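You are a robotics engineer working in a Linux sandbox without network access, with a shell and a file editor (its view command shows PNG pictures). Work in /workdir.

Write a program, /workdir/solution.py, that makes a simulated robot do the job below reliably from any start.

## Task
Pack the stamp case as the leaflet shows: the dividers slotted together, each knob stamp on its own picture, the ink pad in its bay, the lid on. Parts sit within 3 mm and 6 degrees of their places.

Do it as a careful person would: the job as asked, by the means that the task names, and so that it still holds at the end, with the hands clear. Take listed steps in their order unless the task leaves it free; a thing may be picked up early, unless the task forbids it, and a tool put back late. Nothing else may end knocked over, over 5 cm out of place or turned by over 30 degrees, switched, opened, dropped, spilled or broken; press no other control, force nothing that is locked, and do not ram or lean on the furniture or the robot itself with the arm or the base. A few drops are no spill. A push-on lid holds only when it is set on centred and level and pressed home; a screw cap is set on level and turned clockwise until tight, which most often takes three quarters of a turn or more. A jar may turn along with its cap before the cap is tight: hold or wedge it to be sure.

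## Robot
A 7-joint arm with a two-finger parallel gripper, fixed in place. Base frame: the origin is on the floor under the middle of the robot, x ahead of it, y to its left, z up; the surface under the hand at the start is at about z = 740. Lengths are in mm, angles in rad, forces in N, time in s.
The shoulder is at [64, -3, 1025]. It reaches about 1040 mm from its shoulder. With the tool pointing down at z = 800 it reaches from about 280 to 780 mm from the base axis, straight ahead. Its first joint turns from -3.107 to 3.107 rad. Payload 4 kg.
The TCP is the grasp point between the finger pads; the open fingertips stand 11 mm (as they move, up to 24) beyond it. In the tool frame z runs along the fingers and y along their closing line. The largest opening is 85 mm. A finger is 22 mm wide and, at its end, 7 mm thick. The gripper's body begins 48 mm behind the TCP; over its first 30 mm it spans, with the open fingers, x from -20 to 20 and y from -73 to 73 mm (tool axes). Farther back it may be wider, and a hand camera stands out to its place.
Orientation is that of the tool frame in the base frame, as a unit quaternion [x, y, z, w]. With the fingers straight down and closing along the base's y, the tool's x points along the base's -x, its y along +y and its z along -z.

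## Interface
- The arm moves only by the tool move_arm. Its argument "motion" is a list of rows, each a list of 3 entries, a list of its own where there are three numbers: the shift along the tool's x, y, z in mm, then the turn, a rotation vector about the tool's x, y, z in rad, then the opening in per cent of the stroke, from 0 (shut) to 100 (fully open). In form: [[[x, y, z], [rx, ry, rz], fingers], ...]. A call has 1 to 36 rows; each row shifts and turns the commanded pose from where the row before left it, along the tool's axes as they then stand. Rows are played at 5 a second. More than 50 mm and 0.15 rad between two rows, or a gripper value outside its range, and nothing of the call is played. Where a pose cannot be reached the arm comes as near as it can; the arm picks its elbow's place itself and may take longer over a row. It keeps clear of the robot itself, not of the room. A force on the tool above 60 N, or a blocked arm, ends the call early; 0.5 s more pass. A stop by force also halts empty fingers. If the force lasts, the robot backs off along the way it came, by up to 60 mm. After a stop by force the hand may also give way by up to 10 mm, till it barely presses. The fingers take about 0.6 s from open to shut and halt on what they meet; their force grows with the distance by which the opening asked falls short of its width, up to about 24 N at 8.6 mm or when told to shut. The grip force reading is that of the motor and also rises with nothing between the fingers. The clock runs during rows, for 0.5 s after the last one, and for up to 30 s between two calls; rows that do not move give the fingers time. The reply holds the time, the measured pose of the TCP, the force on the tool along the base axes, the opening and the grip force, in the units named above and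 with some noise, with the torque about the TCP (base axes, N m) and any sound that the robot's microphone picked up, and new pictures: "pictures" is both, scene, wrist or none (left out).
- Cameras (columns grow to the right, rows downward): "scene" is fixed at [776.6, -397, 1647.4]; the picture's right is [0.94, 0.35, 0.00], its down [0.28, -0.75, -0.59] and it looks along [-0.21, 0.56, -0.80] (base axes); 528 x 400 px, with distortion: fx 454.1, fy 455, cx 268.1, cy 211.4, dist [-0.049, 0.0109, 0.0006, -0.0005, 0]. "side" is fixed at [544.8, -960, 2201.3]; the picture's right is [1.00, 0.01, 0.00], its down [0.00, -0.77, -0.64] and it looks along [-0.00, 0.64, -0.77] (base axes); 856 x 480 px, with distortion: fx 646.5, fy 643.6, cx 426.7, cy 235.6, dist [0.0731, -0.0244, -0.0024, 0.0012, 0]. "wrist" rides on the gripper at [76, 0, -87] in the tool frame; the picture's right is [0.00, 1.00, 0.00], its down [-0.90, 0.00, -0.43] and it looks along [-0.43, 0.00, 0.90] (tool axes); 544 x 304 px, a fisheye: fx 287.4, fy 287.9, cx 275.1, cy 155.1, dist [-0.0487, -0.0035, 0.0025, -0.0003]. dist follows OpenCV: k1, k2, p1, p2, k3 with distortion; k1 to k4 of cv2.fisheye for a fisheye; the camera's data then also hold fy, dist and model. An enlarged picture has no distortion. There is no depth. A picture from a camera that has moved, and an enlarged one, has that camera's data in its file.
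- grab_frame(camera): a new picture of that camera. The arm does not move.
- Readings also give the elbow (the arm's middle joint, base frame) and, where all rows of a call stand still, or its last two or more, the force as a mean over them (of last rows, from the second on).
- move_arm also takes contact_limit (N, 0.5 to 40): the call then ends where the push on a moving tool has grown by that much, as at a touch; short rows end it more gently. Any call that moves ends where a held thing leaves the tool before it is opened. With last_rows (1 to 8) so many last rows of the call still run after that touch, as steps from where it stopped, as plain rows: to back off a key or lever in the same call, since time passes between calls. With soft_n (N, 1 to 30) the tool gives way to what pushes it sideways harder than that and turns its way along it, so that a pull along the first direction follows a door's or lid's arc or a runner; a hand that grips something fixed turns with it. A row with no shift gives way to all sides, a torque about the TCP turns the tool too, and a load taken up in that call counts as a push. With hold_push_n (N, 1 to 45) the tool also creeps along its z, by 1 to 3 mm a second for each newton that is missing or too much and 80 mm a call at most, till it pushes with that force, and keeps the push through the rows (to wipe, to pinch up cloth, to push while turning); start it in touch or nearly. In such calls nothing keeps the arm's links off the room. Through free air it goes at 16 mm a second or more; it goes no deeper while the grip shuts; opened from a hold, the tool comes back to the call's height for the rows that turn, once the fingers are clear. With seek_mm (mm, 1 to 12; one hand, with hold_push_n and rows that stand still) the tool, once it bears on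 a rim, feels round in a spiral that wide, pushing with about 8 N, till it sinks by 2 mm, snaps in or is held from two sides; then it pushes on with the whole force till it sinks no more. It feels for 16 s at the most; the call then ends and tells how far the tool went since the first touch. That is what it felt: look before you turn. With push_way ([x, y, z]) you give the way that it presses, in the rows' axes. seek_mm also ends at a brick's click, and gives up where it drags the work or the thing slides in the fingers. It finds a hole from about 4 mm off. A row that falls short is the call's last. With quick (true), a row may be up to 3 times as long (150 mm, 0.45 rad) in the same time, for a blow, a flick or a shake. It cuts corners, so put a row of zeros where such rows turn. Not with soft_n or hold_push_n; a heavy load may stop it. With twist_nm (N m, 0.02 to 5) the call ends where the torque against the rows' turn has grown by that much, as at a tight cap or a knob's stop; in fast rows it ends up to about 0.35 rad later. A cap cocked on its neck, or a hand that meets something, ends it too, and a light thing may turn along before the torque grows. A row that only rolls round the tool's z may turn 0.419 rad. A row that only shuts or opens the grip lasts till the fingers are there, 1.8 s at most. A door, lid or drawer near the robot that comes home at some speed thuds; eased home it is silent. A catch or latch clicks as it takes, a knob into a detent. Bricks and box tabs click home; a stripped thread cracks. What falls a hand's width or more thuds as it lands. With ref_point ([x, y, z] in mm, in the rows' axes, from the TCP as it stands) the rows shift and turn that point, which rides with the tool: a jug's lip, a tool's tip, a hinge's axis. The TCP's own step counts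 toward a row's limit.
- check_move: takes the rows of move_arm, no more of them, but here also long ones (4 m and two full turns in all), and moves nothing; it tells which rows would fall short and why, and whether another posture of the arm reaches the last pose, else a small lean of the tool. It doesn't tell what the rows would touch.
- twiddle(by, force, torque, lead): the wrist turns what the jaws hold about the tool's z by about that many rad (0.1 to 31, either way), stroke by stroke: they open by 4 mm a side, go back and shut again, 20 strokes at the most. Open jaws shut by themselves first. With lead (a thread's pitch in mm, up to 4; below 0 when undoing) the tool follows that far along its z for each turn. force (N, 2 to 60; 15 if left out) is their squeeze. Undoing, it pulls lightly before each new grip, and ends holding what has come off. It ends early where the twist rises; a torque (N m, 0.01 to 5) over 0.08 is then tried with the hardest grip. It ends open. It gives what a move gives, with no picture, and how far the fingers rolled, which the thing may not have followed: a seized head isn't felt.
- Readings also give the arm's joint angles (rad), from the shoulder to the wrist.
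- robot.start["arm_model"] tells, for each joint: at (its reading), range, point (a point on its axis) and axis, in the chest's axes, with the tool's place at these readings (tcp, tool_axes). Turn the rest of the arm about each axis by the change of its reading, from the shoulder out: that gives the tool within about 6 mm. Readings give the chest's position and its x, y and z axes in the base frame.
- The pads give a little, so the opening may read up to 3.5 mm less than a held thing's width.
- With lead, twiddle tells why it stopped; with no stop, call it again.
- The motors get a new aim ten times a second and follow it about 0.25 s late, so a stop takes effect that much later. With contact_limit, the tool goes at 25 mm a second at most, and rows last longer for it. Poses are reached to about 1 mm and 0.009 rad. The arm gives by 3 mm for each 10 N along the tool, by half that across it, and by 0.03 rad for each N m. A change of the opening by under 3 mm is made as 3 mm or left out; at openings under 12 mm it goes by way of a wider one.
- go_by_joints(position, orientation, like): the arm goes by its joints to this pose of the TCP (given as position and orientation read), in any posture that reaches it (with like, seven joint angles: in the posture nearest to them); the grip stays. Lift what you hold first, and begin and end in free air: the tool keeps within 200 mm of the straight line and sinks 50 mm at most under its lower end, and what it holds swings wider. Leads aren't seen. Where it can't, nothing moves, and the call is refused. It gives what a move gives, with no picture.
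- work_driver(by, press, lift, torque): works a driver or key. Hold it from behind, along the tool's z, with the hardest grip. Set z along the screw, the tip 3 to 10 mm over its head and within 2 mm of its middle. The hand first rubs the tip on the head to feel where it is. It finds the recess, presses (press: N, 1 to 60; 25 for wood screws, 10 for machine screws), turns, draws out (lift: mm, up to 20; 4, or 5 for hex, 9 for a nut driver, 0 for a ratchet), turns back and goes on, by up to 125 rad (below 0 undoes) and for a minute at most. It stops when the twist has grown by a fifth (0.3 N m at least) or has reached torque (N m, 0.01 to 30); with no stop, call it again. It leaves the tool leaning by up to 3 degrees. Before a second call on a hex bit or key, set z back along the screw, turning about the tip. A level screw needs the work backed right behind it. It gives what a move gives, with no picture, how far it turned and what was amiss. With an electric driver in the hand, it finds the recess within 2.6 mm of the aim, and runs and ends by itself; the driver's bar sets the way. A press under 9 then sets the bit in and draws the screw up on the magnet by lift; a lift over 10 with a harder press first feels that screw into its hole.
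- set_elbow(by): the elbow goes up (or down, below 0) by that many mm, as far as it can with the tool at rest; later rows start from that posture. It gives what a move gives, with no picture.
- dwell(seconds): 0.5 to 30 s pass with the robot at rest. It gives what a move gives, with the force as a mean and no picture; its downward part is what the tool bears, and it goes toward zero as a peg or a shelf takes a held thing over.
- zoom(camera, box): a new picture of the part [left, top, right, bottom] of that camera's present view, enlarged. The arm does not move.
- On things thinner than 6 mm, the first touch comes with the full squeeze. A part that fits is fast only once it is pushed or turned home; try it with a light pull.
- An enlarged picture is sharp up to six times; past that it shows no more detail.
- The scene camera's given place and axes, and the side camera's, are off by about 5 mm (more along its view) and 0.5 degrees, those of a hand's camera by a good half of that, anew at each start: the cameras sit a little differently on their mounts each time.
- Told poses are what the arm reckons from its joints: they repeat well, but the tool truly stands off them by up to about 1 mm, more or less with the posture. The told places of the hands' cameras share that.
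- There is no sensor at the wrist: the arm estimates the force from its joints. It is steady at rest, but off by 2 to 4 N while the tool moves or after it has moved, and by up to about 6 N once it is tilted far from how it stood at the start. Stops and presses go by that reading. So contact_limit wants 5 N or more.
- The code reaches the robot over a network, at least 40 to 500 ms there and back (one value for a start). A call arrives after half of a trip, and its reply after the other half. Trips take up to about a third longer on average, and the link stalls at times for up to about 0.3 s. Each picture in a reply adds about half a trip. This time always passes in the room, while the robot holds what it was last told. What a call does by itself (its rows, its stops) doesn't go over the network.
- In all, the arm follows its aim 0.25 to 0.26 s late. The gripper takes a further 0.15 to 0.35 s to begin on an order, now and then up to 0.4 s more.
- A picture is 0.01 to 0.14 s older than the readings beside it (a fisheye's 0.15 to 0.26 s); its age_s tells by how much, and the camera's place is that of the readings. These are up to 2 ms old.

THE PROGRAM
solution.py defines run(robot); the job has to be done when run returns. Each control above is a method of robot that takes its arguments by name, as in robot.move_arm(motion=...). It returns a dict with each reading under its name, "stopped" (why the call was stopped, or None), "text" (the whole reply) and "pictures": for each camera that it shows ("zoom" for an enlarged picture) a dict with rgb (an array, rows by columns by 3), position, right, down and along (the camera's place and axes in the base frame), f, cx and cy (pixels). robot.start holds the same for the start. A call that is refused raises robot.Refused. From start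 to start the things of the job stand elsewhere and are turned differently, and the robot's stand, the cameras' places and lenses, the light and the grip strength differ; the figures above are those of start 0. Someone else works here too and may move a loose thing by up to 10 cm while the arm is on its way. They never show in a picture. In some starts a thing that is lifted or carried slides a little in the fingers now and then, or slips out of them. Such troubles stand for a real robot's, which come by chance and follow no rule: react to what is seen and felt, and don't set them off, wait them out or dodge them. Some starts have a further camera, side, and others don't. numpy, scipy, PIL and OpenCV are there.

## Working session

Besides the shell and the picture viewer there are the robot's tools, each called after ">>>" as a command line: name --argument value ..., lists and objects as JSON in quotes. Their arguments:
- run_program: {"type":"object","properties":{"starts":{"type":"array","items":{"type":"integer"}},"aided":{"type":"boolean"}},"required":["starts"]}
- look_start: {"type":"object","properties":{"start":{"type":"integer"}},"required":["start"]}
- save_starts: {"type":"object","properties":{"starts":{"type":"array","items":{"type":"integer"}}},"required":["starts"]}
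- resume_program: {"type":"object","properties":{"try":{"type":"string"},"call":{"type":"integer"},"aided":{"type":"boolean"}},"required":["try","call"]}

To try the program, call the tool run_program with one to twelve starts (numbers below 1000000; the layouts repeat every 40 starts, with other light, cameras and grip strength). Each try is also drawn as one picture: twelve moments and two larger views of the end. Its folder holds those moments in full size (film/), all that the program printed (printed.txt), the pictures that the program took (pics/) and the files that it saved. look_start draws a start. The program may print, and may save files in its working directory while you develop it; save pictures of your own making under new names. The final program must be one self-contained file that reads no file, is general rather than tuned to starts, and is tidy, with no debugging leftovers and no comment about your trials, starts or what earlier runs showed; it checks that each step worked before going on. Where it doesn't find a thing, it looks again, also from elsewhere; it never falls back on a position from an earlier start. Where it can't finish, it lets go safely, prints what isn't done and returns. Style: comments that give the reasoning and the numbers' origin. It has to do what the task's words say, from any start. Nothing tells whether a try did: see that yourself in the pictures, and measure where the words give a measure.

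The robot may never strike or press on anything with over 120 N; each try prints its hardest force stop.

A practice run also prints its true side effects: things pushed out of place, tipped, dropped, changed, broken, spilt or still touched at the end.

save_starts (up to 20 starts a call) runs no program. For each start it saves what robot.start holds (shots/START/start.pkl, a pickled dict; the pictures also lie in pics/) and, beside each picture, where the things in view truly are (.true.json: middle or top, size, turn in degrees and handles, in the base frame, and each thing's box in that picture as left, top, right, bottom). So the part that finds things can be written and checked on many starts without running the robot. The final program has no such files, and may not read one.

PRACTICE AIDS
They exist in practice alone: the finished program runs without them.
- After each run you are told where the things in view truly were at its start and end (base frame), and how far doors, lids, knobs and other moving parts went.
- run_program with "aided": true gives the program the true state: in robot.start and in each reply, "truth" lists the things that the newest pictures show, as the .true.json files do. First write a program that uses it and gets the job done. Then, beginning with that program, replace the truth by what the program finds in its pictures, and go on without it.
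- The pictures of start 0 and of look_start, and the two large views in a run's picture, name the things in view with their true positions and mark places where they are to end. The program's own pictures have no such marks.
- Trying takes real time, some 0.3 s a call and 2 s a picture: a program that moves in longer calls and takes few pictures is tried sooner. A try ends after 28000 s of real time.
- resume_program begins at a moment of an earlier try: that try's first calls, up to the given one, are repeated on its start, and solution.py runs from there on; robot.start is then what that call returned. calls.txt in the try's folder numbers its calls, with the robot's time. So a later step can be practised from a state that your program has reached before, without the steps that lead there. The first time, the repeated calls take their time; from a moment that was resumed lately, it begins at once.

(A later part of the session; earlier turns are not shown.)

```bash
cd /workdir && sed -n 1600,1900p solution.py
```

```text
def can_reach(tool):
    """Whether the hand can come down to this pose. At over 57 degrees of lean the wrist would
    come as low as the things on the table."""
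    return tool[2, 2] < -0.55 and in_reach(tool) and in_reach(raised(tool, 70))


def has_room(part, pose, grip, opening):
    """Whether the hand would keep off everything but the part. Its last 4 mm down are left to
    touch, as the fingertips have to reach what a flat part lies on."""
    tool = pose @ grip
    points = np.vstack([carry(way_back(tool, by) @ tool, hand_points(round(opening)))
                        for by in (4, 14)])
    return points[:, 2].min() > min(MAT_Z, part.lowest(pose)) - 1 and not part.blocked(points).any()


def plan_grip(part, pose, pinches, goals):
    """The easiest Plan to take the part from a pose to one of `goals(grip)`, or None. The hand
    leans about its closing line, or comes in narrow, only if it has to."""
    options = []
    for (pinch, width), lean in itertools.product(pinches, np.arange(-25, 26) * 0.07):
        # Leaning lowers a corner of the 22 mm wide fingertips, and turns the pads off the spot.
        grip = (pinch @ shift(5 * np.sin(lean), 0, -9 * abs(np.sin(lean))) @ turn(y=lean)
                @ shift(z=-fingertip(width)))
        if (pose @ grip)[2, 2] > -0.55 or any(
                apart(snag, pose @ grip) < 6 and norm(between(snag, pose @ grip)[3:]) < 0.15
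                for snag in part.snags):
            continue
        first = posture(pose @ grip)[2]
        for goal in goals(grip):
            tools = pose @ grip, goal @ grip
            last = posture(tools[1])[2]
            # A lean that brings the camera low hides the part. At roll 0 the camera juts outward,
            # toward the leaflet behind the work.
            leans = np.array([np.pi - tilt_of(tool) + 0.4 * max(0, -tool[2, 0]) for tool in tools])
            cost = (np.sum(leans + 0.5 * leans ** 2) + 0.3 * max(0, np.cos(first))
                    + 0.02 * (first ** 2 + last ** 2 + (first - last) ** 2))
            # A narrow hold is best, near the part's middle, with the fingertips well past it.
            cost += (width + abs(pinch[0, 3]) - 7 * abs(pinch[1, 3])) / 100
            options += [(cost + extra, Plan(grip, width, min(width + gap, STROKE), goal))
                        for gap, extra in ((14, 0), (7, 0.15))]
    usable = {}
    for _, plan in sorted(options, key=lambda option: option[0]):
        start = plan.grip.tobytes(), plan.opening
        if start not in usable:
            usable[start] = (can_reach(pose @ plan.grip)
                             and has_room(part, pose, plan.grip, plan.opening))
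        tools = [raised(end @ plan.grip, 70) for end in (pose, plan.goal)]
        if (usable[start] and can_reach(plan.goal @ plan.grip)
                and all(map(in_reach, along_arc(*tools, (0.25, 0.5, 0.75), loaded=True)))
                and has_room(part, plan.goal, plan.grip, plan.width + 5)):
            return plan
    return None


def plan_parking(part, pose, place, standing):
    """A Plan to take the part from a pose to a level place, where it is to stand or to lie."""
    return plan_grip(part, pose, part.all_pinches(), lambda grip: [
        part.resting(place, rest) for rest in part.rests(grip, standing)
        if (rest @ grip)[2, 2] < -0.55])


def can_grip(part, pose):
    return plan_grip(part, pose, part.all_pinches(), lambda _: [pose]) is not None


# ---------------------------------------------------------------------------- the job

class Job:
    def __init__(self, robot):
        self.arm = Arm(robot)
        # The scene camera is aimed at the work, so the search starts from its line of sight.
        scene = robot.start["pictures"]["scene"]
        x, y, _ = (scene["position"] - SHOULDER
                   + scene["along"] * (TABLE_Z - scene["position"][2]) / scene["along"][2])
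        self.bearing, self.surveys = np.arctan2(y, x), 0
        self.card, self.case, self.rack = Card(), Case(), Rack()
        grid = shift(GRID_X, 0, CARD_Z)
        self.dividers = ([Divider(LONG, grid @ shift(y=y)) for y in (PITCH / 2, -PITCH / 2)]
                         + [Divider(SHORT, grid @ shift(x=x) @ turn(z=np.pi / 2))
                            for x in (-PITCH, 0, PITCH)])
        self.stamps = [Stamp(cell, self.card) for cell in range(len(CELLS))]
        self.pad, self.lid = Pad(), Lid()
        self.parts = self.dividers + self.stamps + [self.pad, self.lid]
        things = self.parts + [self.case, self.rack]
        for thing in things:
            thing.others = [other for other in things if other is not thing]
        self.held = None        # the part in the hand
        self.in_hand = None     # its pose in the tool frame

    # ---- getting to know the scene

    def look_past(self, points=None):
        """A picture in which what the held part hides counts as unseen."""
        view = self.arm.look(points)
        if self.held:
            view.screens.append((view.tool @ self.in_hand, self.held.solids))
        return view

    def look_from(self, tool, points=None):
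        if not self.held:       # open fingers hide less
            self.arm.opening = STROKE
        self.arm.arc(tool)
        return self.look_past(points)

    def survey(self):
        """Pictures of everything in reach: an outer arc, then back along an inner one. Later
        surveys sweep wider, and each from other places."""
        steps = np.arange(-4, 5) + 0.4 * np.sin(self.surveys) if self.surveys else np.arange(-3, 4)
        bearings, views = self.bearing + 0.27 * steps, []
        self.surveys += 1
        for radius, z, lean in ((590, 1060, 0.5), (470, 1000, 0.2)):
            for bearing in bearings[::-1] if to_polar(self.arm.aim)[0] > self.bearing else bearings:
                views.append(self.look_from(from_polar(bearing, radius, z, 0, 0, -lean)))
        return views

    def study_card(self, case):
        """Looks into the empty case from eight sides, to calibrate the camera's mount (it is off
        by several mm, the grooves forgive one) and to learn the twelve pictures."""
        arm, views = self.arm, []
        for yaw, distance, lean in ((0, 330, 0.1), (-1.2, 230, 0), (-2.3, 260, 0), (-0.6, 200, 0),
                                    (0, 220, 0.35), (0.6, 200, 0), (1.3, 300, 0.3), (2.3, 230, 0)):
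            tool = arm.viewpoint(carry(case, (GRID_X, 0, CARD_Z)), distance, yaw, lean)
            views.append(self.look_from(tool, carry(case, rectangle(100, 75, 20, GRID_X)[:, :3])))
        mount, case, misfit = calibrate(views, calibrate(views, case)[1])
        if misfit > 0.9:    # the arm's own error, which changes with its posture, gives up to 0.6
            raise Failure("the card in the case wasn't made out")
        self.card.learn(views, case)
        arm.mount, self.case.pose = mount, upright(case)
        self.case.shape = Shape([CASE.edges] + self.card.outlines, CASE.solids)

    def prepare(self):
        """Finds the case and, roughly, everything else."""
        for _ in range(3):
            try:
                self.arm.unwind(from_polar(to_polar(self.arm.aim)[0], 530, 1060, 0, 0, -0.3))
                survey = self.survey()
                for case in self.case.candidates(survey)[:1]:
                    self.study_card(case)
            except Failure as failure:
                print(f"Looking again, as {failure}.")
            if self.case.pose is not None:
                break
        else:
            raise Failure("the case wasn't found")
        for view in survey:
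            view.remount(self.arm.mount)
        self.read_stamps(survey)
        for thing in [self.pad, self.lid, self.rack] + self.stamps:
            if thing.pose is None:
                thing.pose = next(iter(thing.candidates(survey)), None)
        self.locate(self.rack)
        self.rack.contents, self.rack.stocked = list(self.dividers), True
        for divider, (_, y) in zip(self.dividers, RACK_SLOTS):
            divider.pose = self.rack.pose @ shift(0, y, RACK_FLOOR)

    def read_stamps(self, views, wanted=None):
        """Visits the standing stamps that distant pictures show, the nearest first, to read their
        tops. If one is wanted, those of other colours and those that are known are left out."""
        arm = self.arm
        known = [top_of(s.pose) for s in self.stamps
                 if s is not wanted and s.pose is not None and not s.rough]
        tops = [top for top, channel in spot_stamps(views, self.card.white)
                if all(norm(top - other) > 12 for other in known)
                and (wanted is None or channel == CELL_CHANNEL[wanted.cell])]
        while tops:
            top = tops.pop(int(np.argmin(norm(np.array(tops) - arm.aim[:3, 3]))))
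            for yaw in (0.0, 1.6):      # glare can white out a picture from one side
                view = self.look_from(arm.viewpoint(top, Stamp.distance, yaw),
                                      top + circle(35, 0, 12)[:, :3])
                found = read_stamps(view, self.card)
                for cell, pose in found.items():
                    if norm(top_of(pose) - top) < 20:
                        self.stamps[cell].pose, self.stamps[cell].rough = pose, False
                if found:
                    break

    # ---- finding one thing

    def close_views(self, thing, guess):
        """Two pictures from either side of it. They give its height as well as its place."""
        arm, points = self.arm, thing.corners(guess, 10)
        yaw = wrap(2 * (yaw_of(guess) - to_polar(upright(guess) @ FINGERS_DOWN)[0])) / 2
        sides = [(yaw, 0.3), (yaw, -0.3)]
        if isinstance(thing, Stamp) and tilt_of(guess) < 0.6:   # it is round: no need to turn
            yaw = np.clip(to_polar(arm.aim)[3], -2, 2)
            sides = [(yaw, 0), (yaw - np.copysign(1.6, yaw), 0)]
        for yaw, aside in sides:
            target = np.r_[points[:, :2].mean(0), points[:, 2].max()]
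            yield self.look_from(arm.viewpoint(target, thing.distance, yaw, aside=aside), points)

    def inspect(self, thing, guess):
        """Its pose if a close look shows it near the guess, else None."""
        views = self.close_views(thing, guess)
        if isinstance(thing, Divider):
            thing.slotted = apart(guess, self.homes(thing)[0]) < 4
        return thing.refit(views if isinstance(thing, Stamp) else list(views), guess)

    def look_around(self, point):
        """Wide pictures of the place round a point, from four sides."""
        return [self.look_from(self.arm.viewpoint(np.r_[point[:2], MAT_Z], 380, yaw, ahead=0.36))
                for yaw in (-2.35, -0.8, 0.8, 2.35)]

    def guesses(self, thing):
        """Where it was last seen, then what looks like it near there, then anywhere in reach."""
        searches = [self.survey]
        if thing.pose is not None:
            yield thing.pose
            if thing in self.case.contents:     # it may have been shifted along with the case
                self.locate(self.case)
                yield thing.pose
            searches.insert(0, functools.partial(self.look_around, thing.pose[:3, 3]))
        if thing.lost_at is not None:
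            searches.insert(0, functools.partial(self.look_around, thing.lost_at))
        for look in searches:
            views = look()
            if isinstance(thing, Stamp):
                before = thing.pose
                self.read_stamps(views, thing)
                if thing.pose is not before:
                    yield thing.pose
            yield from thing.candidates(views)

    def locate(self, thing):
        for guess in self.guesses(thing):
            pose = self.inspect(thing, guess)
            if pose is not None:
                return thing.seen_at(pose)
        raise Failure(f"the {thing.name} wasn't found")

    def glance_at_case(self):
        """Measures the case from where the hand is: the arm's own error is then the same for the
        case and for the part that is measured from there. If the case isn't there, it is searched
        for and False is returned."""
        case = self.case
        pose = case.refit([self.look_past(case.corners(case.pose, 6))], case.pose)
        if pose is None:
            self.locate(case)
        else:
            case.seen_at(pose)
        return pose is not None

    def homes(self, part):
        return [self.case.pose @ home for home in part.homes]

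    def check(self, part):
        """Finds the part and notes whether it is in its place."""
        if part in self.rack.contents:
            self.locate(self.rack)
        try:
            self.locate(part)
        finally:
            self.case.give_up(part)
        if apart(part.pose, self.homes(part)[0]) < 110:
            if part is not self.lid:
                self.glance_at_case()
            for home in filter(part.is_at, self.homes(part)):
                part.pose, part.rough = home, False
                self.case.contents.append(part)

    # ---- the hand's steps

    def pick(self, part, plan):
        arm, tool = self.arm, part.pose @ plan.grip
        arm.opening = plan.opening
        over = way_back(tool, 24) @ tool
        lowest = carry(over, hand_points(round(plan.opening)))[:, 2].min()
        arm.arc(raised(over, max(SKYLINE + 2 - lowest, 0)))
        if not part.rough:      # someone may have moved it while the arm was on its way
            pose = part.refit([arm.look(part.corners(part.pose, 10))], part.pose)
            if pose is None or part.gap(pose, part.pose) > 8:
                raise Failure("it is no longer where it was")
            part.pose, tool = pose, pose @ plan.grip
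        if part.origin is None:
            part.origin = part.pose
        back = way_back(tool, 24)
        if not arm.straight(back @ tool, contact_limit=10 if part.rough else None):
            arm.settle(back @ tool, np.zeros((1, 3)), 0.9)
            if arm.straight(inverse(back) @ arm.aim, step=5, contact_limit=8):
                arm.straight(way_back(tool, -2.5) @ arm.aim)    # at a stop the hand gives way
        if apart(arm.pose, tool) > 5:
            part.snags.append(tool)
            raise Failure("the fingers met something")
        self.take_hold(part, plan)

    def take_hold(self, part, plan):
        arm = self.arm
        arm.grip(0)
        if not 0.55 * plan.width < arm.width < plan.width + 3:
            raise Failure("the fingers didn't close on it")
        # The pads centre the part and square it up; only a miss in their plane remains.
        miss = between(arm.pose, part.pose @ plan.grip) * [1, 0, 1, 0, 1, 0]
        self.held, self.in_hand = part, nudge(miss) @ inverse(plan.grip)
        for holder in (self.rack, self.case):
            holder.give_up(part)
        part.slotted = False

    def lift(self):
        arm = self.arm
        rise = self.held.rise(arm.pose @ self.in_hand)
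        if rise > 3:
            arm.play([raised(arm.aim, share * rise)     # gently, or the part would lag behind
```

```bash
cd /workdir && sed -n 1900,2190p solution.py
```

```text
            arm.play([raised(arm.aim, share * rise)     # gently, or the part would lag behind
                      for share in (0.05, 0.15, 0.3, 0.5, 0.75, 0.92, 1)])

    def carry_over(self, goal):
        self.lift()
        # It stops 10 mm short, so that a divider's end is seen against the plain card.
        tool = raised(goal, self.held.rise(goal)) @ inverse(self.in_hand)
        self.arm.arc(shift(*-10 * tool[:2, 0]) @ tool)
        if self.arm.width < 1.2:
            raise Dropped

    def look_in_hand(self):
        """The part may have slid in the fingers. If it can't be made out, the old pose stands."""
        arm, part = self.arm, self.held
        guess = arm.pose @ self.in_hand
        pose = part.refit([arm.look(part.corners(guess, 10))], guess)
        if pose is not None:
            self.in_hand = inverse(arm.pose) @ pose

    def lower(self, poses):
        """Lines the held part up at the first pose and takes it through the others, until
        something stops it. Returns the height that it gets down to."""
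        arm = self.arm
        above, *onward = [pose @ inverse(self.in_hand) for pose in poses]
        arm.straight(raised(above, max(arm.aim[2, 3] - above[2, 3], 0)))
        if not arm.straight(above, step=5, contact_limit=8):
            arm.settle(above, self.held.corners(self.in_hand)[::2], self.held.aim)
            trim = arm.aim @ inverse(above)
            arm.straight(*(trim @ pose for pose in onward), step=2.5, contact_limit=15)
        if arm.width < 1.2:
            raise Dropped
        return (arm.pose @ self.in_hand)[2, 3]

    def release(self, pose):
        self.arm.grip(self.arm.width + 7)
        self.held.pose, self.held = pose, None
        self.arm.withdraw()

    def set_down(self, pose):
        self.carry_over(pose)
        self.lower([raised(pose, 14), raised(pose, -3)])

    def let_go(self):
        """Frees the hand after a failure. A part that is still held goes back where it was."""
        arm, part = self.arm, self.held
        if part:
            try:
                arm.grip(0)     # after a slip the fingers may still be on their way
                if arm.width > 1.2:
                    self.set_down(part.pose)
            except Failure as failure:
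                print(f"Trouble putting the {part.name} back: {failure}.")
            # The hand has gone on a little since the slip.
            back = part.pose[:3, 3] - arm.pose[:3, 3]
            part.lost_at = arm.pose[:3, 3] + back * min(1, 40 / (norm(back[:2]) + 1))
            self.release(part.pose)
        elif arm.opening == 0:
            arm.grip(arm.width + 7)
        arm.withdraw()

    # ---- moving one part

    def place(self, goal):
        """Takes the held part to its home. If it catches there, it is lifted, looked at again and
        tried a little differently."""
        part, home = self.held, inverse(self.case.pose) @ goal
        for tries in range(6):
            if tries == 3 and isinstance(part, Divider):
                home = inverse(self.case.pose) @ self.regrip()
            self.carry_over(self.case.pose @ home)
            if part is not self.lid and not self.glance_at_case():      # the lid hides the case
                self.carry_over(self.case.pose @ home)
            self.look_in_hand()
            goal = self.case.pose @ home
            way = [goal @ pose for pose in part.way_in(inverse(self.in_hand), tries)]
            if self.lower(way) < goal[2, 3] + part.seated:
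                return self.release(goal)
        raise Blocked("it didn't go in")

    def regrip(self):
        """Stands the held divider on the rack's rails between loose fingers, which squares it up,
        and takes the grip for packing. Returns the home that goes with that grip."""
        arm, divider = self.arm, self.held
        divider.pose = self.rack.free_spot()

        def way_round(grip):    # so that the hand needn't turn between the old grip and the new
            return divider.pose if grip[0, 0] * self.in_hand[0, 0] > 0 else divider.pose @ HALF_TURN

        pinches = [(pinch, width) for pinch, width in divider.pinches()
                   if can_reach(way_round(pinch) @ inverse(self.in_hand))]
        plan = plan_grip(divider, divider.pose, pinches, lambda _: self.homes(divider))
        if plan is None:
            raise Failure("there is no room on the rack")
        self.set_down(way_round(plan.grip))
        arm.grip(12)
        arm.straight(divider.pose @ plan.grip, step=5)
        self.take_hold(divider, plan)
        divider.rough = False
        return plan.goal

    def topple(self):
        """Changes the hold on a divider from its edges to its faces: with the hand pointing a
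        little upward, it stands on the lower pad and falls flat on it when the fingers open."""
        arm = self.arm
        palm = -np.sign(self.in_hand[2, 1])     # on which side of the divider the palm is
        bearing, radius, *_ = to_polar(self.rack.pose @ FINGERS_DOWN)   # a fall does no harm there
        place = shift(*SHOULDER[:2]) @ turn(z=bearing) @ shift(np.clip(radius, 630, 720), 0, 990)
        tipped = turn(z=palm * np.pi / 2) @ turn(x=-palm * 0.3) @ inverse(self.in_hand)
        tool = min((place @ turn(z=heading) @ tipped for heading in (1.0, -1.0)),
                   key=lambda tool: abs(posture(tool)[2]))
        high = from_polar(bearing, 600, 950, to_polar(tool)[3], 0, 0)
        self.lift()
        arm.arc(high)
        arm.arc(tool)
        arm.grip(DIVIDER_HEIGHT + 8)
        arm.grip(0)
        arm.arc(high)
        if arm.width > 2 * DIVIDER_THICK:
            raise Failure("it didn't turn in the fingers")
        self.in_hand = shift(y=-self.in_hand[1, 3]) @ self.in_hand @ turn(x=-palm * np.pi / 2)

    def recover(self, divider):
        """Packs a fallen divider: by its faces if it stands on its edge, else by its edges. Where
        the fingers can't get a deep and square hold on these, it is laid on the rack first."""
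        self.locate(self.rack)
        spot = self.rack.free_spot()
        plan = plan_grip(divider, divider.pose, divider.face_pinches(),
                         lambda _: [spot, spot @ HALF_TURN])
        plan = plan or plan_grip(divider, divider.pose, divider.edge_pinches(),
                                 lambda grip: [divider.pose] if abs(grip[0, 2]) < 0.2 else [])
        if plan is None:
            return self.set_aside(divider)
        self.pick(divider, plan)
        if plan.width > DIVIDER_THICK:
            self.topple()
        return self.place(self.regrip())

    def free_places(self, part):
        """Level places to put the part down, each with whether it is to stand there: on the rack,
        where it stood at first, or where packed stamps did."""
        if isinstance(part, Divider):
            yield from ((self.rack.free_spot() @ shift(y=y), False) for y in (0, 10))
            return
        vacant = [stamp.origin for stamp in self.stamps if stamp in self.case.contents]
        if isinstance(part, Stamp):
            self.locate(self.rack)
            vacant.sort(key=lambda place: apart(place, self.case.pose))     # mid-mat places first
            places = [self.rack.pose @ shift(0, 15, RACK_FLOOR), *vacant, part.origin]
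        else:
            x, y, _ = np.mean(vacant, 0)[:3, 3]
            places = [part.origin, frame(self.case.pose[:3, :3], (x, y, MAT_Z))]
        places = [place for place in places
                  if place is not None and tilt_of(place) < 0.1 and part.fits(place)][:4]
        yield from ((place, True) for place in places)
        # A stamp is only laid so that it can be stood up next, even if it is seen 3 mm too low.
        if isinstance(part, Stamp):
            for place, yaw in itertools.product(places, np.radians(range(0, 360, 45))):
                lying = part.resting(place @ turn(z=yaw), turn(y=1.85))
                if part.fits(lying) and plan_parking(part, raised(lying, -3), place, True):
                    yield place @ turn(z=yaw), False

    def park(self, part):
        """Puts the part down where there is room. False if it can't be gripped for that."""
        for place, standing in self.free_places(part):
            plan = plan_parking(part, part.pose, place, standing)
            if plan:
                self.pick(part, plan)
                self.set_down(plan.goal)
                self.release(shift(*place[:3, 3]) @ turn(z=yaw_of(plan.goal)) if standing
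                             else plan.goal)
                return True
        return False

    def shove(self, part):
        """Pushes a pad or divider by its end, with the shut fingertips, out of a nook on the mat
        where it can't be gripped. False if that wouldn't help."""
        arm, pose, corners = self.arm, part.pose, part.corners(part.pose)
        if (not isinstance(part, (Pad, Divider)) or part.lowest(pose) > MAT_Z + 4
                or can_grip(part, pose)):
            return False
        self.locate(self.case)      # the part may have knocked it aside
        middle = shift(*corners[:, :2].mean(0), part.lowest(pose)) @ turn(z=yaw_of(pose))
        behind = np.max(part.solids) + 16       # the shut fingertips are 14 mm thick
        for by, side, yaw in itertools.product((40, 80, 120), (-1, 1), (-np.pi / 2, np.pi / 2)):
            start, end = (middle @ from_above(side * (x - behind), fingertip(0), yaw)
                          for x in (0, by + 9))
            moved = shift(*side * by * middle[:3, 0]) @ pose
            if (all(can_reach(tool) and has_room(part, pose, inverse(pose) @ tool, 0)
                    for tool in (start, end)) and part.fits(moved) and can_grip(part, moved)):
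                arm.opening = 0
                arm.arc(raised(start, SKYLINE - TABLE_Z))
                arm.straight(raised(start, -3), step=5, contact_limit=6)
                if apart(arm.pose, start) < 5:
                    arm.straight(end @ inverse(start) @ arm.aim, step=5, contact_limit=15)
                    part.pose = moved
                arm.straight(raised(arm.aim, 60))
                return True
        return False

    def set_aside(self, part):
        """Parks the part. If there is no room for the fingers, it makes some."""
        def distance(stamp):
            return norm(top_of(stamp.pose) - part.corners(part.pose).mean(0))

        if self.park(part) or self.shove(part):
            return
        for stamp in sorted(set(self.stamps) & set(part.neighbours()), key=distance):
            if distance(stamp) < 90:
                self.locate(stamp)
                if self.park(stamp):
                    return
        raise Blocked("there is no room to grip it")

    def move(self, part):
        """Takes the part home or, if it can't be held for that as it lies, a step toward that."""
        if part.rough:
            return self.recover(part) if isinstance(part, Divider) else self.set_aside(part)
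        close = [home for home in self.homes(part) if part.gap(part.pose, home) < 7]
        plan = plan_grip(part, part.pose, part.pinches(), lambda _: close or self.homes(part))
        if plan is None:
            return self.set_aside(part)
        self.pick(part, plan)
        # What is nearly in is only pushed home: lifting a divider would take those across it along.
        if close and self.lower([part.pose, raised(plan.goal, -2.5)]) < plan.goal[2, 3] + 1.5:
            return self.release(plan.goal)
        return self.place(plan.goal)

    # ---- the whole job

    def attempt(self, step, part):
        """Runs a step on a part. If that fails, the hand is freed and the Failure is returned."""
        try:
            step(part)
            return None
        except Failure as failure:
            print(f"Trouble with the {part.name}: {failure}.")
            self.let_go()
            return failure

    def put_in(self, part, move):
        """Moves the part until a look shows it in its place, six times at the most."""
        for moves_left in range(6, -1, -1):
            if (self.attempt(self.check, part) or part in self.case.contents or not moves_left
                    or isinstance(self.attempt(move, part), Blocked)):
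                break

    def pack(self, parts, move=None):
        """Sees to it that the parts are in their places. One that gives trouble is tried again
        after the others, which may have been in its way."""
        left = parts
        for _ in range(3):
            for part in left:
                self.put_in(part, move or self.move)
            left = [part for part in parts if part not in self.case.contents]
        if left:
            raise GiveUp

    def close(self, lid):
        """The lid goes on only right after a look at all that it is to cover. So if it has fallen
        on the case, it is set aside first."""
        covered = self.stamps + [self.pad]
        if any(map(lid.covers, covered)):
            return self.set_aside(lid)
        self.pack(covered)
        return self.move(lid)

    def work(self):
        self.prepare()
        long, short = self.dividers[:2], self.dividers[2:]
        # The long dividers are looked at twice, as a short one that is lifted may take them along.
        for step in (long, short, long, self.stamps, [self.pad]):
            self.pack(step)
        self.pack([self.lid], self.close)


def run(robot):
    job = Job(robot)
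    try:
        job.work()
    except Failure as failure:
        print(f"Stopped, as {failure}.")
    except GiveUp:
        print("Stopped, as a step of the leaflet couldn't be completed.")
    job.let_go()
    missing = [part.name for part in job.parts if part not in job.case.contents]
    print(f"Not in place: {', '.join(missing)}." if missing else "The case is packed.")
```

```bash
cd /workdir && cat > dev/lastviews.py <<'EOF'
"""Montage of the last wide picture of the open, packed case for each start of a run."""
import sys, glob, json, cv2, numpy as np
run = sys.argv[1]
tiles = []
ends = []
for d in sorted(glob.glob(f'runs/{run}_start*')):
    files = sorted(glob.glob(d + '/pics/*_zoom.png'), key=lambda f: int(f.split('/')[-1].split('_')[0]))
    best = None
    for f in files[::-1][:40]:
        im = cv2.imread(f).astype(np.float32) + 6
        b, g, r = [im[..., k] for k in range(3)]
        blue = (b > 1.5 * np.maximum(r, g)).mean(); green = (g > 1.25 * np.maximum(r, b)).mean()
        yellow = ((g > 2.0 * b) & (r > 2.0 * b) & (g > 0.75 * r)).mean()
        if blue > 0.003 and green > 0.003 and yellow > 0.001:
            best = f
            break
    im = cv2.imread(best) if best else np.zeros((544, 544, 3), np.uint8)
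    im = cv2.resize(im, (480, 480), interpolation=cv2.INTER_AREA)
    cv2.putText(im, d.split('start')[1] + ' ' + (best or '').split('/')[-1], (5, 20), 0, 0.6, (0, 255, 255), 2)
    tiles.append(im)
    film = cv2.imread(d + '/film.png')
    e = film[600:1000, 56:584].copy()
    cv2.putText(e, d.split('start')[1], (5, 20), 0, 0.7, (0, 255, 255), 2)
    ends.append(e)
def grid(t, c):
    while len(t) % c: t.append(np.zeros_like(t[0]))
    return np.vstack([np.hstack(t[i:i + c]) for i in range(0, len(t), c)])
cv2.imwrite(f'v/last_{run}.jpg', grid(tiles, 4))
cv2.imwrite(f'v/ends_{run}.jpg', grid(ends, 4))
EOF
python dev/lastviews.py 038
```

```text
(no output)
```

View /workdir/v/last_038.jpg

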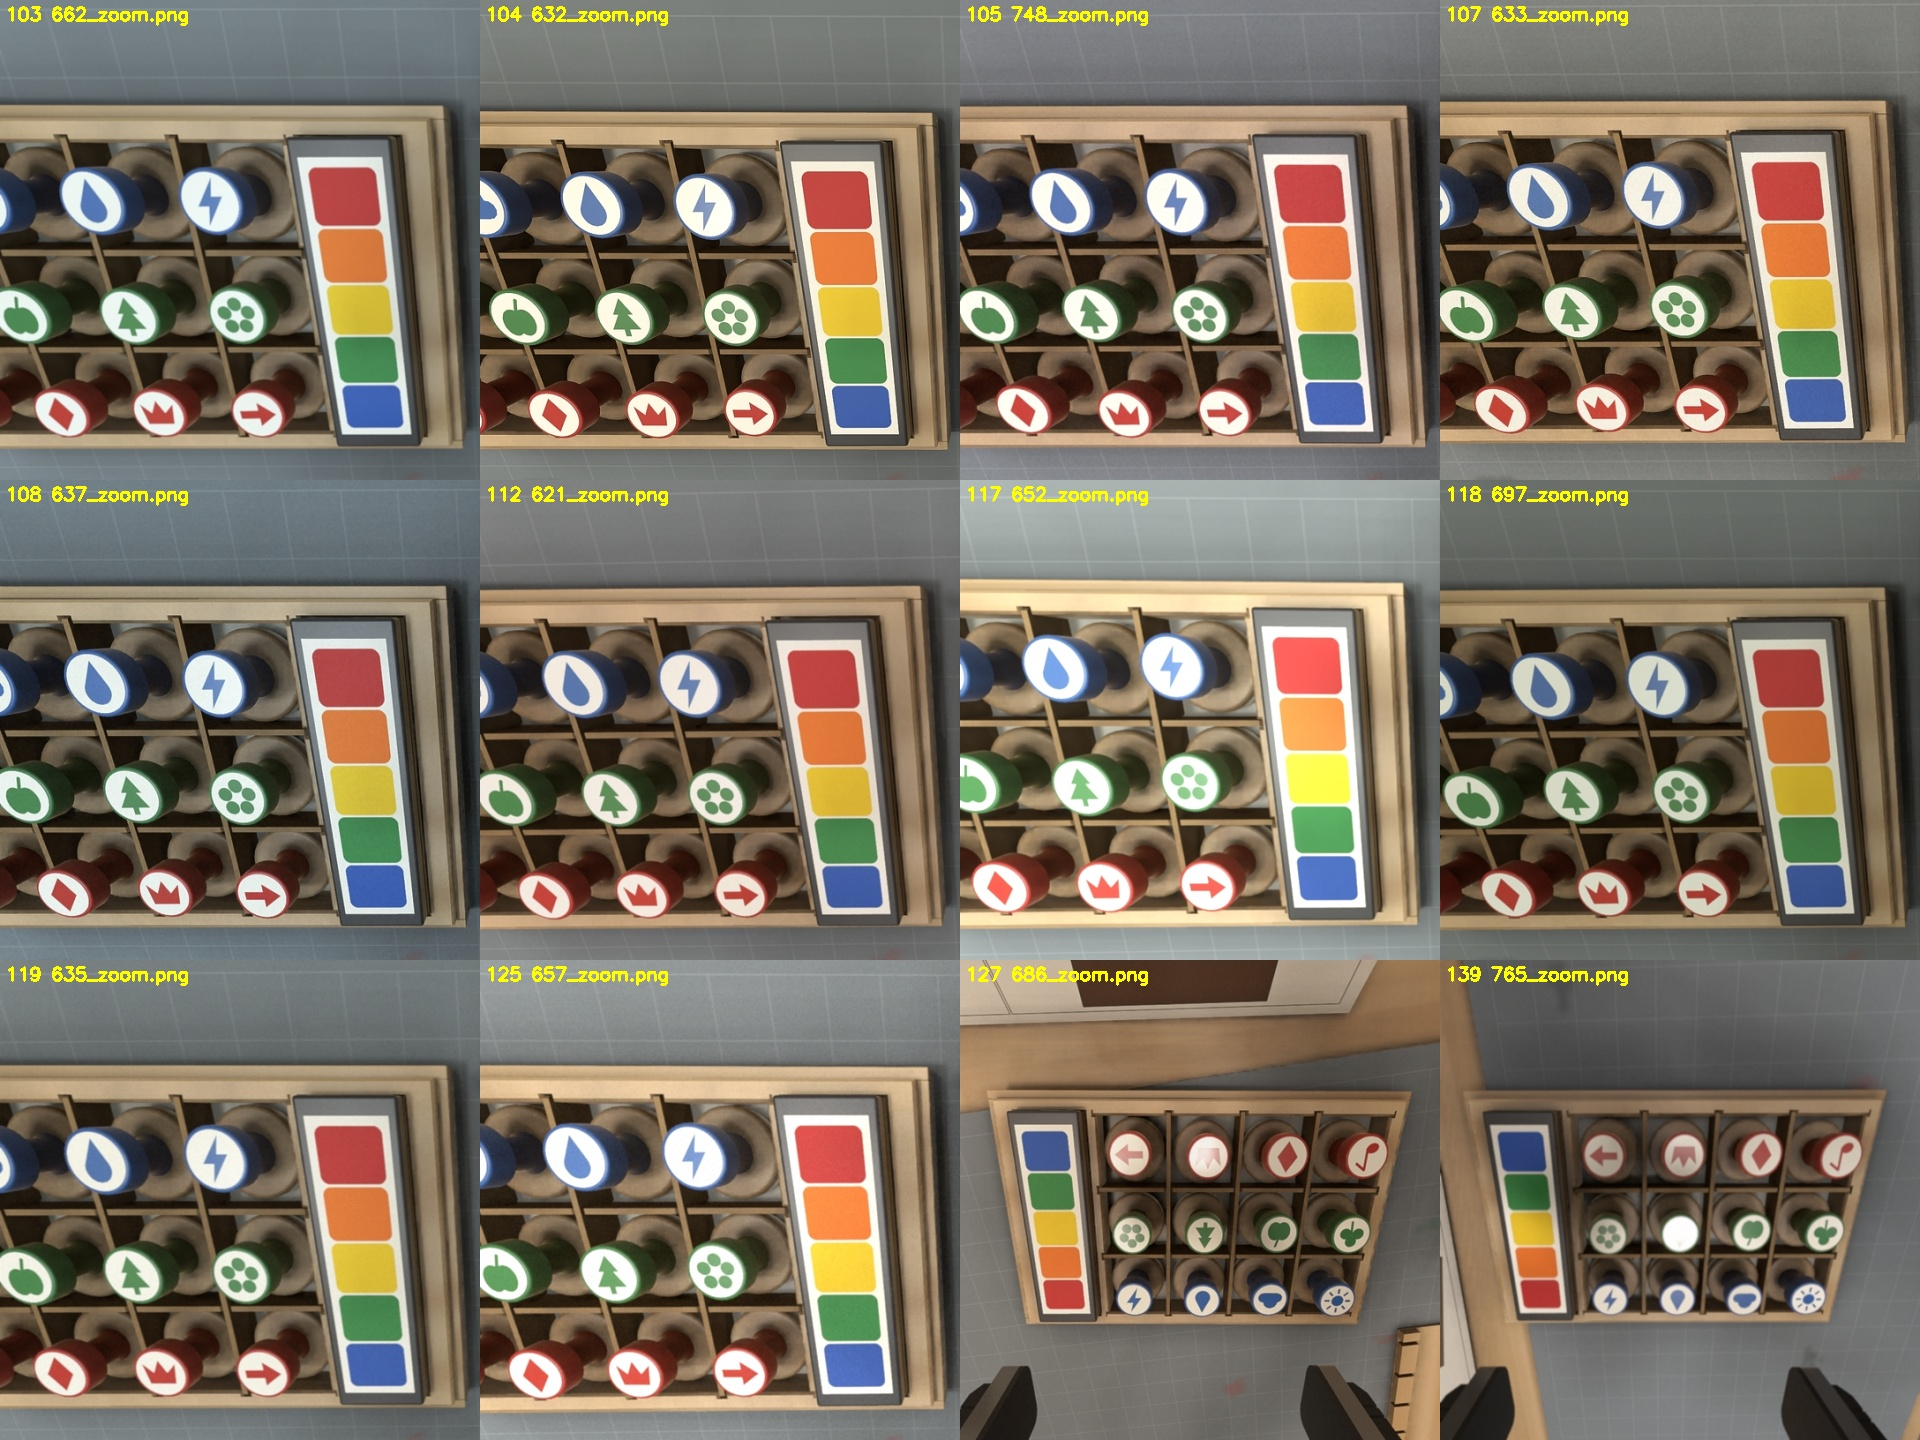

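View /workdir/v/ends_038.jpg

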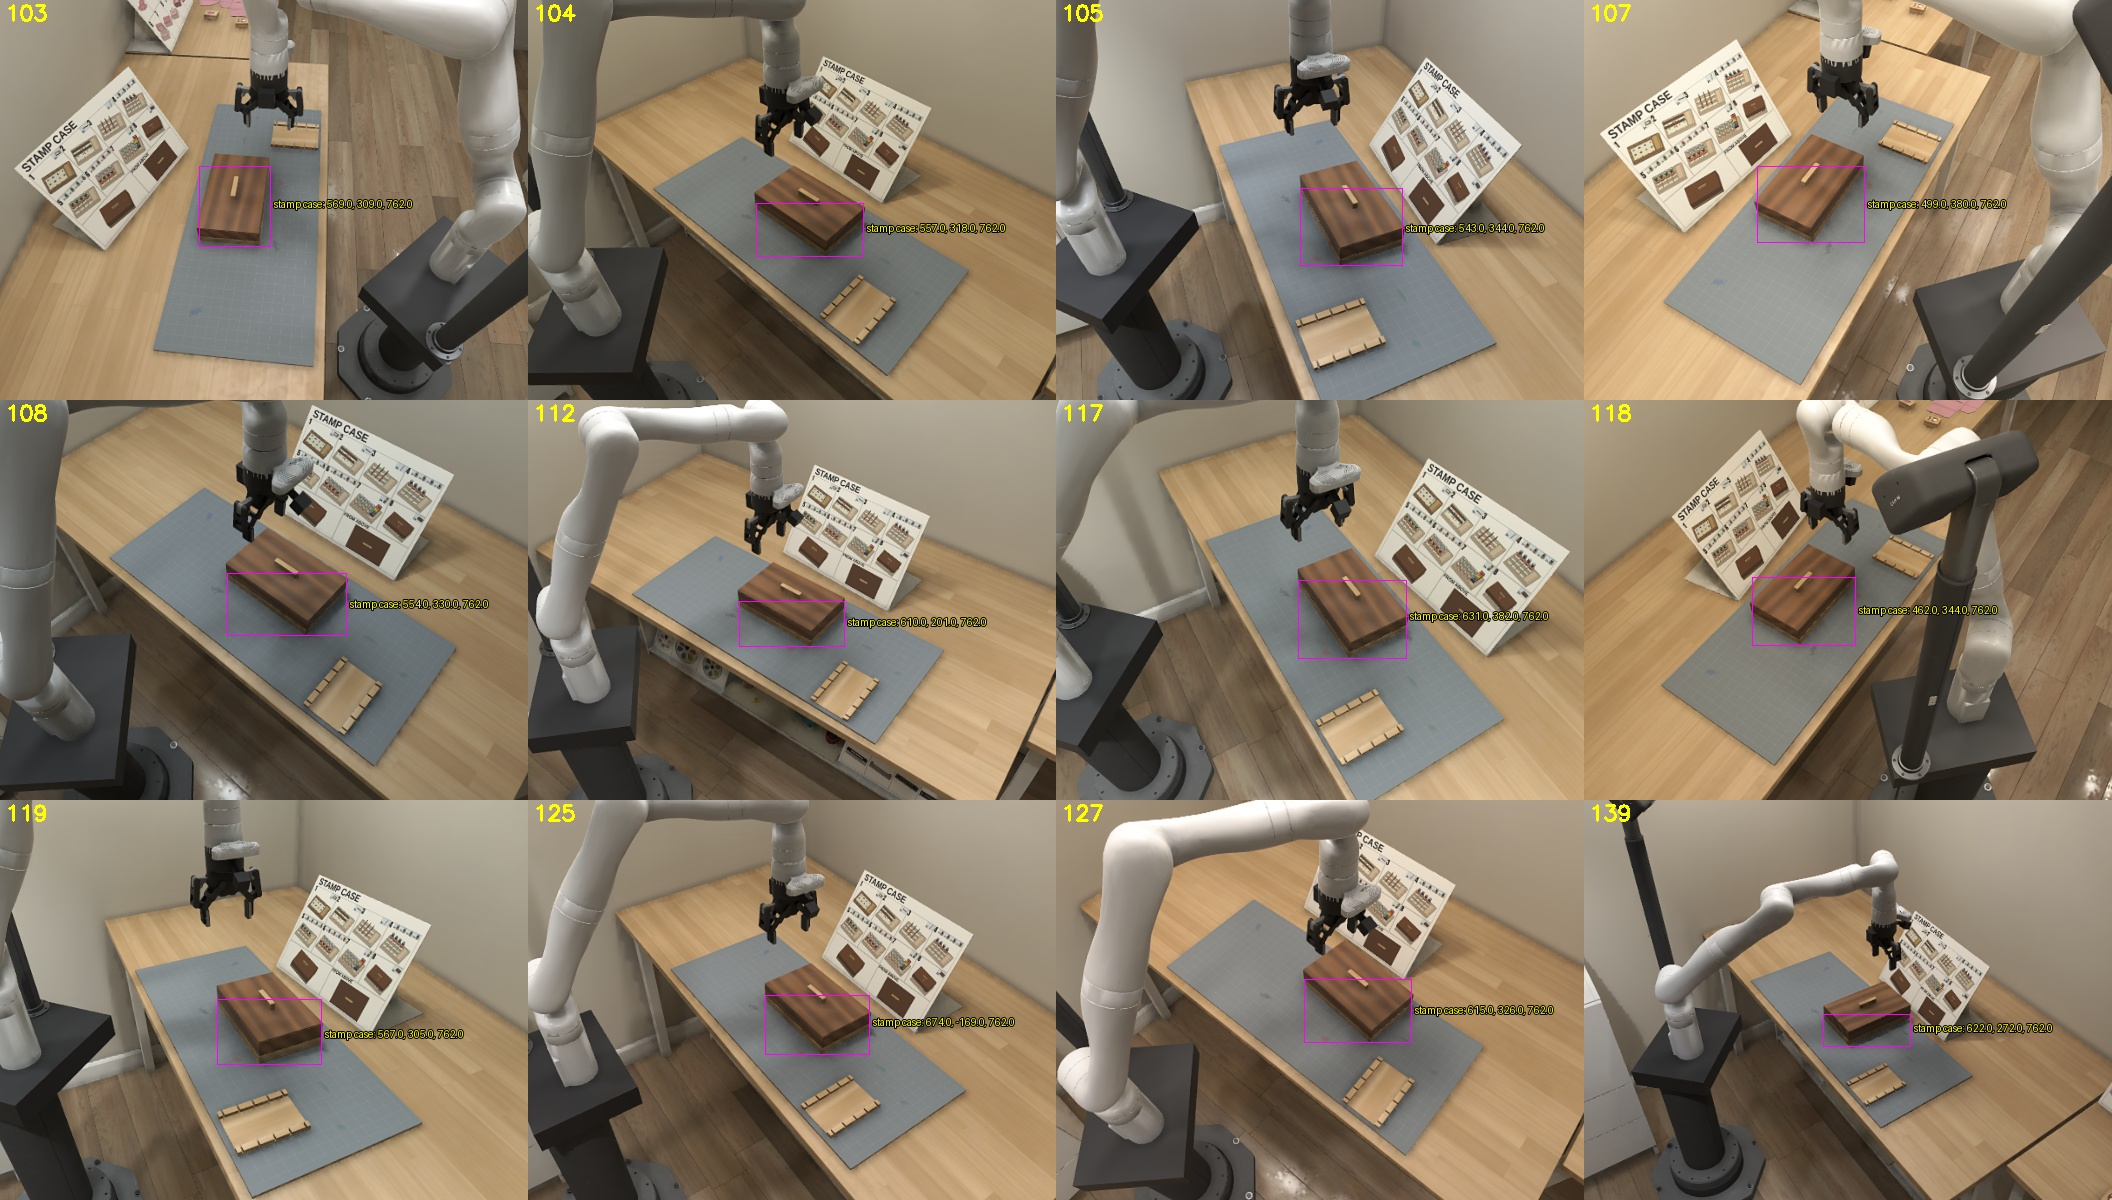

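```bash
cd /workdir; awk '$2>900 && $2<1200' runs/038_start139/calls.txt | awk '{printf "%s:%s%s ", $1, $2, ($4=="zoom"?"Z":"")}' | fold -w 200; echo; ls runs/038_start139/pics/*.png | sed 's/.*\///; s/_zoom.png//' | tail -110 | tr '\n' ' '; cat dev/hooks.py | head -80; cat dev/ev.sh
```

```text
508:901.4 509:902.6 510:904.2 511:904.3Z 512:904.9Z 513:909.7 514:909.8Z 515:918.5 516:919.5 517:919.6Z 518:920.9 519:922.5 520:924.0 521:926.1 522:932.5 523:932.6Z 524:932.9Z 525:934.6 526:936.8 527:
937.6 528:941.1 529:942.3 530:943.5 531:945.1 532:945.2Z 533:945.7Z 534:949.6 535:949.7Z 536:951.9 537:952.0Z 538:954.9 539:956.1 540:956.2Z 541:957.7 542:959.3 543:961.2 544:963.2 545:967.5 546:967.6
Z 547:967.9Z 548:969.1 549:971.5 550:972.3 551:973.1 552:973.9 553:976.0 554:978.0 555:979.4 556:979.5Z 557:979.7Z 558:981.0 559:983.4 560:984.2 561:985.0 562:985.8 563:986.6 564:987.4 565:988.2 566:9
89.0 567:989.8 568:990.6 569:991.5 570:992.2 571:993.1 572:993.9 573:995.3 574:997.7 575:999.7 576:1001.1 577:1002.3 578:1002.4Z 579:1002.7Z 580:1003.8 581:1006.4 582:1008.4 583:1009.8 584:1009.9Z 585
:1010.2Z 586:1011.3 587:1013.9 588:1015.9 589:1017.3 590:1017.4Z 591:1017.6Z 592:1018.8 593:1021.4 594:1023.4 595:1024.8 596:1024.9Z 597:1025.2Z 598:1026.2 599:1028.8 600:1029.8 601:1031.8 602:1035.8 
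603:1036.6 604:1039.8 605:1040.6 606:1041.5 607:1042.2 608:1044.2 609:1046.1 610:1047.7 611:1049.7 612:1049.8Z 613:1052.1 614:1053.3 615:1053.4Z 616:1088.3 617:1088.4Z 618:1090.8 619:1090.9Z 620:1098.
3 621:1098.4Z 622:1103.1 623:1103.2Z 624:1108.1 625:1108.2Z 626:1113.0 627:1113.1Z 628:1123.7 629:1123.8Z 630:1126.3 631:1126.4Z 632:1131.3 633:1135.3 634:1137.9 635:1139.5 636:1144.1 637:1144.2Z 638:
1146.5 639:1146.6Z 640:1155.3 641:1156.1 642:1156.2Z 643:1157.7 644:1159.3 645:1161.4 646:1163.4 647:1167.7 648:1167.8Z 649:1168.0Z 650:1169.3 651:1171.7 652:1172.5 653:1173.3 654:1175.3 655:1176.7 65
6:1178.1 657:1186.0 658:1187.0 659:1187.1Z 660:1189.2 661:1189.3Z 662:1189.8Z 663:1193.5 664:1193.6Z 665:1195.9 666:1196.0Z 
430 432 439 440 447 448 450 453 459 460 468 469 471 473 481 482 491 492 494 496 503 504 515 516 518 520 527 528 539 540 542 544 550 551 558 559 561 565 571 572 580 581 583 585 588 595 596 605 606 627 628 633 634 639 640 646 647 662 665 668 670 672 674 676 678 680 682 688 691 694 700 701 711 713 714 716 718 720 721 723 724 726 727 730 731 733 734 736 737 739 740 742 743 745 746 748 749 751 752 754 755 758 760 762 764 765 768 774 783 785 
import pickle as _pk, traceback as _tb
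np.set_printoptions(suppress=True,precision=2,linewidth=200)
DEV={};_views=[];_log=[]
def six(a,b): return '['+' '.join('%.1f'%v for v in between(a,b)[:3])+' |'+''.join(' %.0f'%(v*1e3) for v in between(a,b)[3:])+']'
def show(p): return None if p is None else '[%.1f %.1f %.1f | yaw %.1f tilt %.1f]'%(*p[:3,3],np.degrees(yaw_of(p)),np.degrees(tilt_of(p)))
def log(*a):
    with open('log.txt','a') as f: print('c%d v%d'%(DEV.get('n',0),len(_views)-1),*[round(x,2) if isinstance(x,float) else x for x in a],file=f)
_vi=View.__init__
def _init(s,picture,mount,tool,opening):
    _views.append((dict(picture,rgb=cv2.imencode('.jpg',picture['rgb'],[1,97,cv2.IMWRITE_JPEG_SAMPLING_FACTOR,cv2.IMWRITE_JPEG_SAMPLING_FACTOR_444])[1]),mount,tool,opening));_vi(s,picture,mount,tool,opening)
View.__init__=_init
class _Count:
    def __init__(s,r): s._r=r
    def __getattr__(s,k):
        f=getattr(s._r,k)
        if k in('start','Refused'): return f
        def g(**kw):
            DEV['n']=DEV.get('n',0)+1;r=f(**kw)
            if r.get('truth'): DEV['truth']=r['truth']
            for l in r['text'].split('\n'):
                if 'sound' in l or 'heard' in l: log('   SOUND',l)
            return r
        return g
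_run=run
def run(robot):
    try: _run(_Count(robot))
    except Exception: log(_tb.format_exc());print(_tb.format_exc()[-600:])
    _pk.dump(_views,open('views.pkl','wb'));_pk.dump(DEV.get('keep'),open('keep.pkl','wb'))
#!/bin/bash
# events of a run: ev.sh 029_start26
grep 'INJECT\|FAIL\|rough\|PARK\|topp\|STOP\|MISS\|SOUND\|SEARCH\|Error\|UNSEEN' /workdir/runs/$1/log.txt | sed 's/stopped in row/r/; s/the force on the tool changed by as much as was as[ke]*/touch/; s/the held thing left the tool; the commanded pose is/LEFT/; s/  */ /g' | grep -v 'FAIL.*slipped' | sed '/rough/s/\] \[.*/]/' | cut -c1-110
```

```bash
cd /workdir && python - <<'EOF'
import cv2, numpy as np
t=[]
for n in (588,595,596,606,628,634,640,647,662,668,694,701):
    im=cv2.resize(cv2.imread(f'runs/038_start139/pics/{n}_zoom.png'),(450,450),interpolation=cv2.INTER_AREA)
    cv2.putText(im,str(n),(5,20),0,0.6,(0,255,255),2);t.append(im)
cv2.imwrite('v/a.jpg',np.vstack([np.hstack(t[i:i+4]) for i in (0,4,8)]))
EOF
```

```text
(no output)
```

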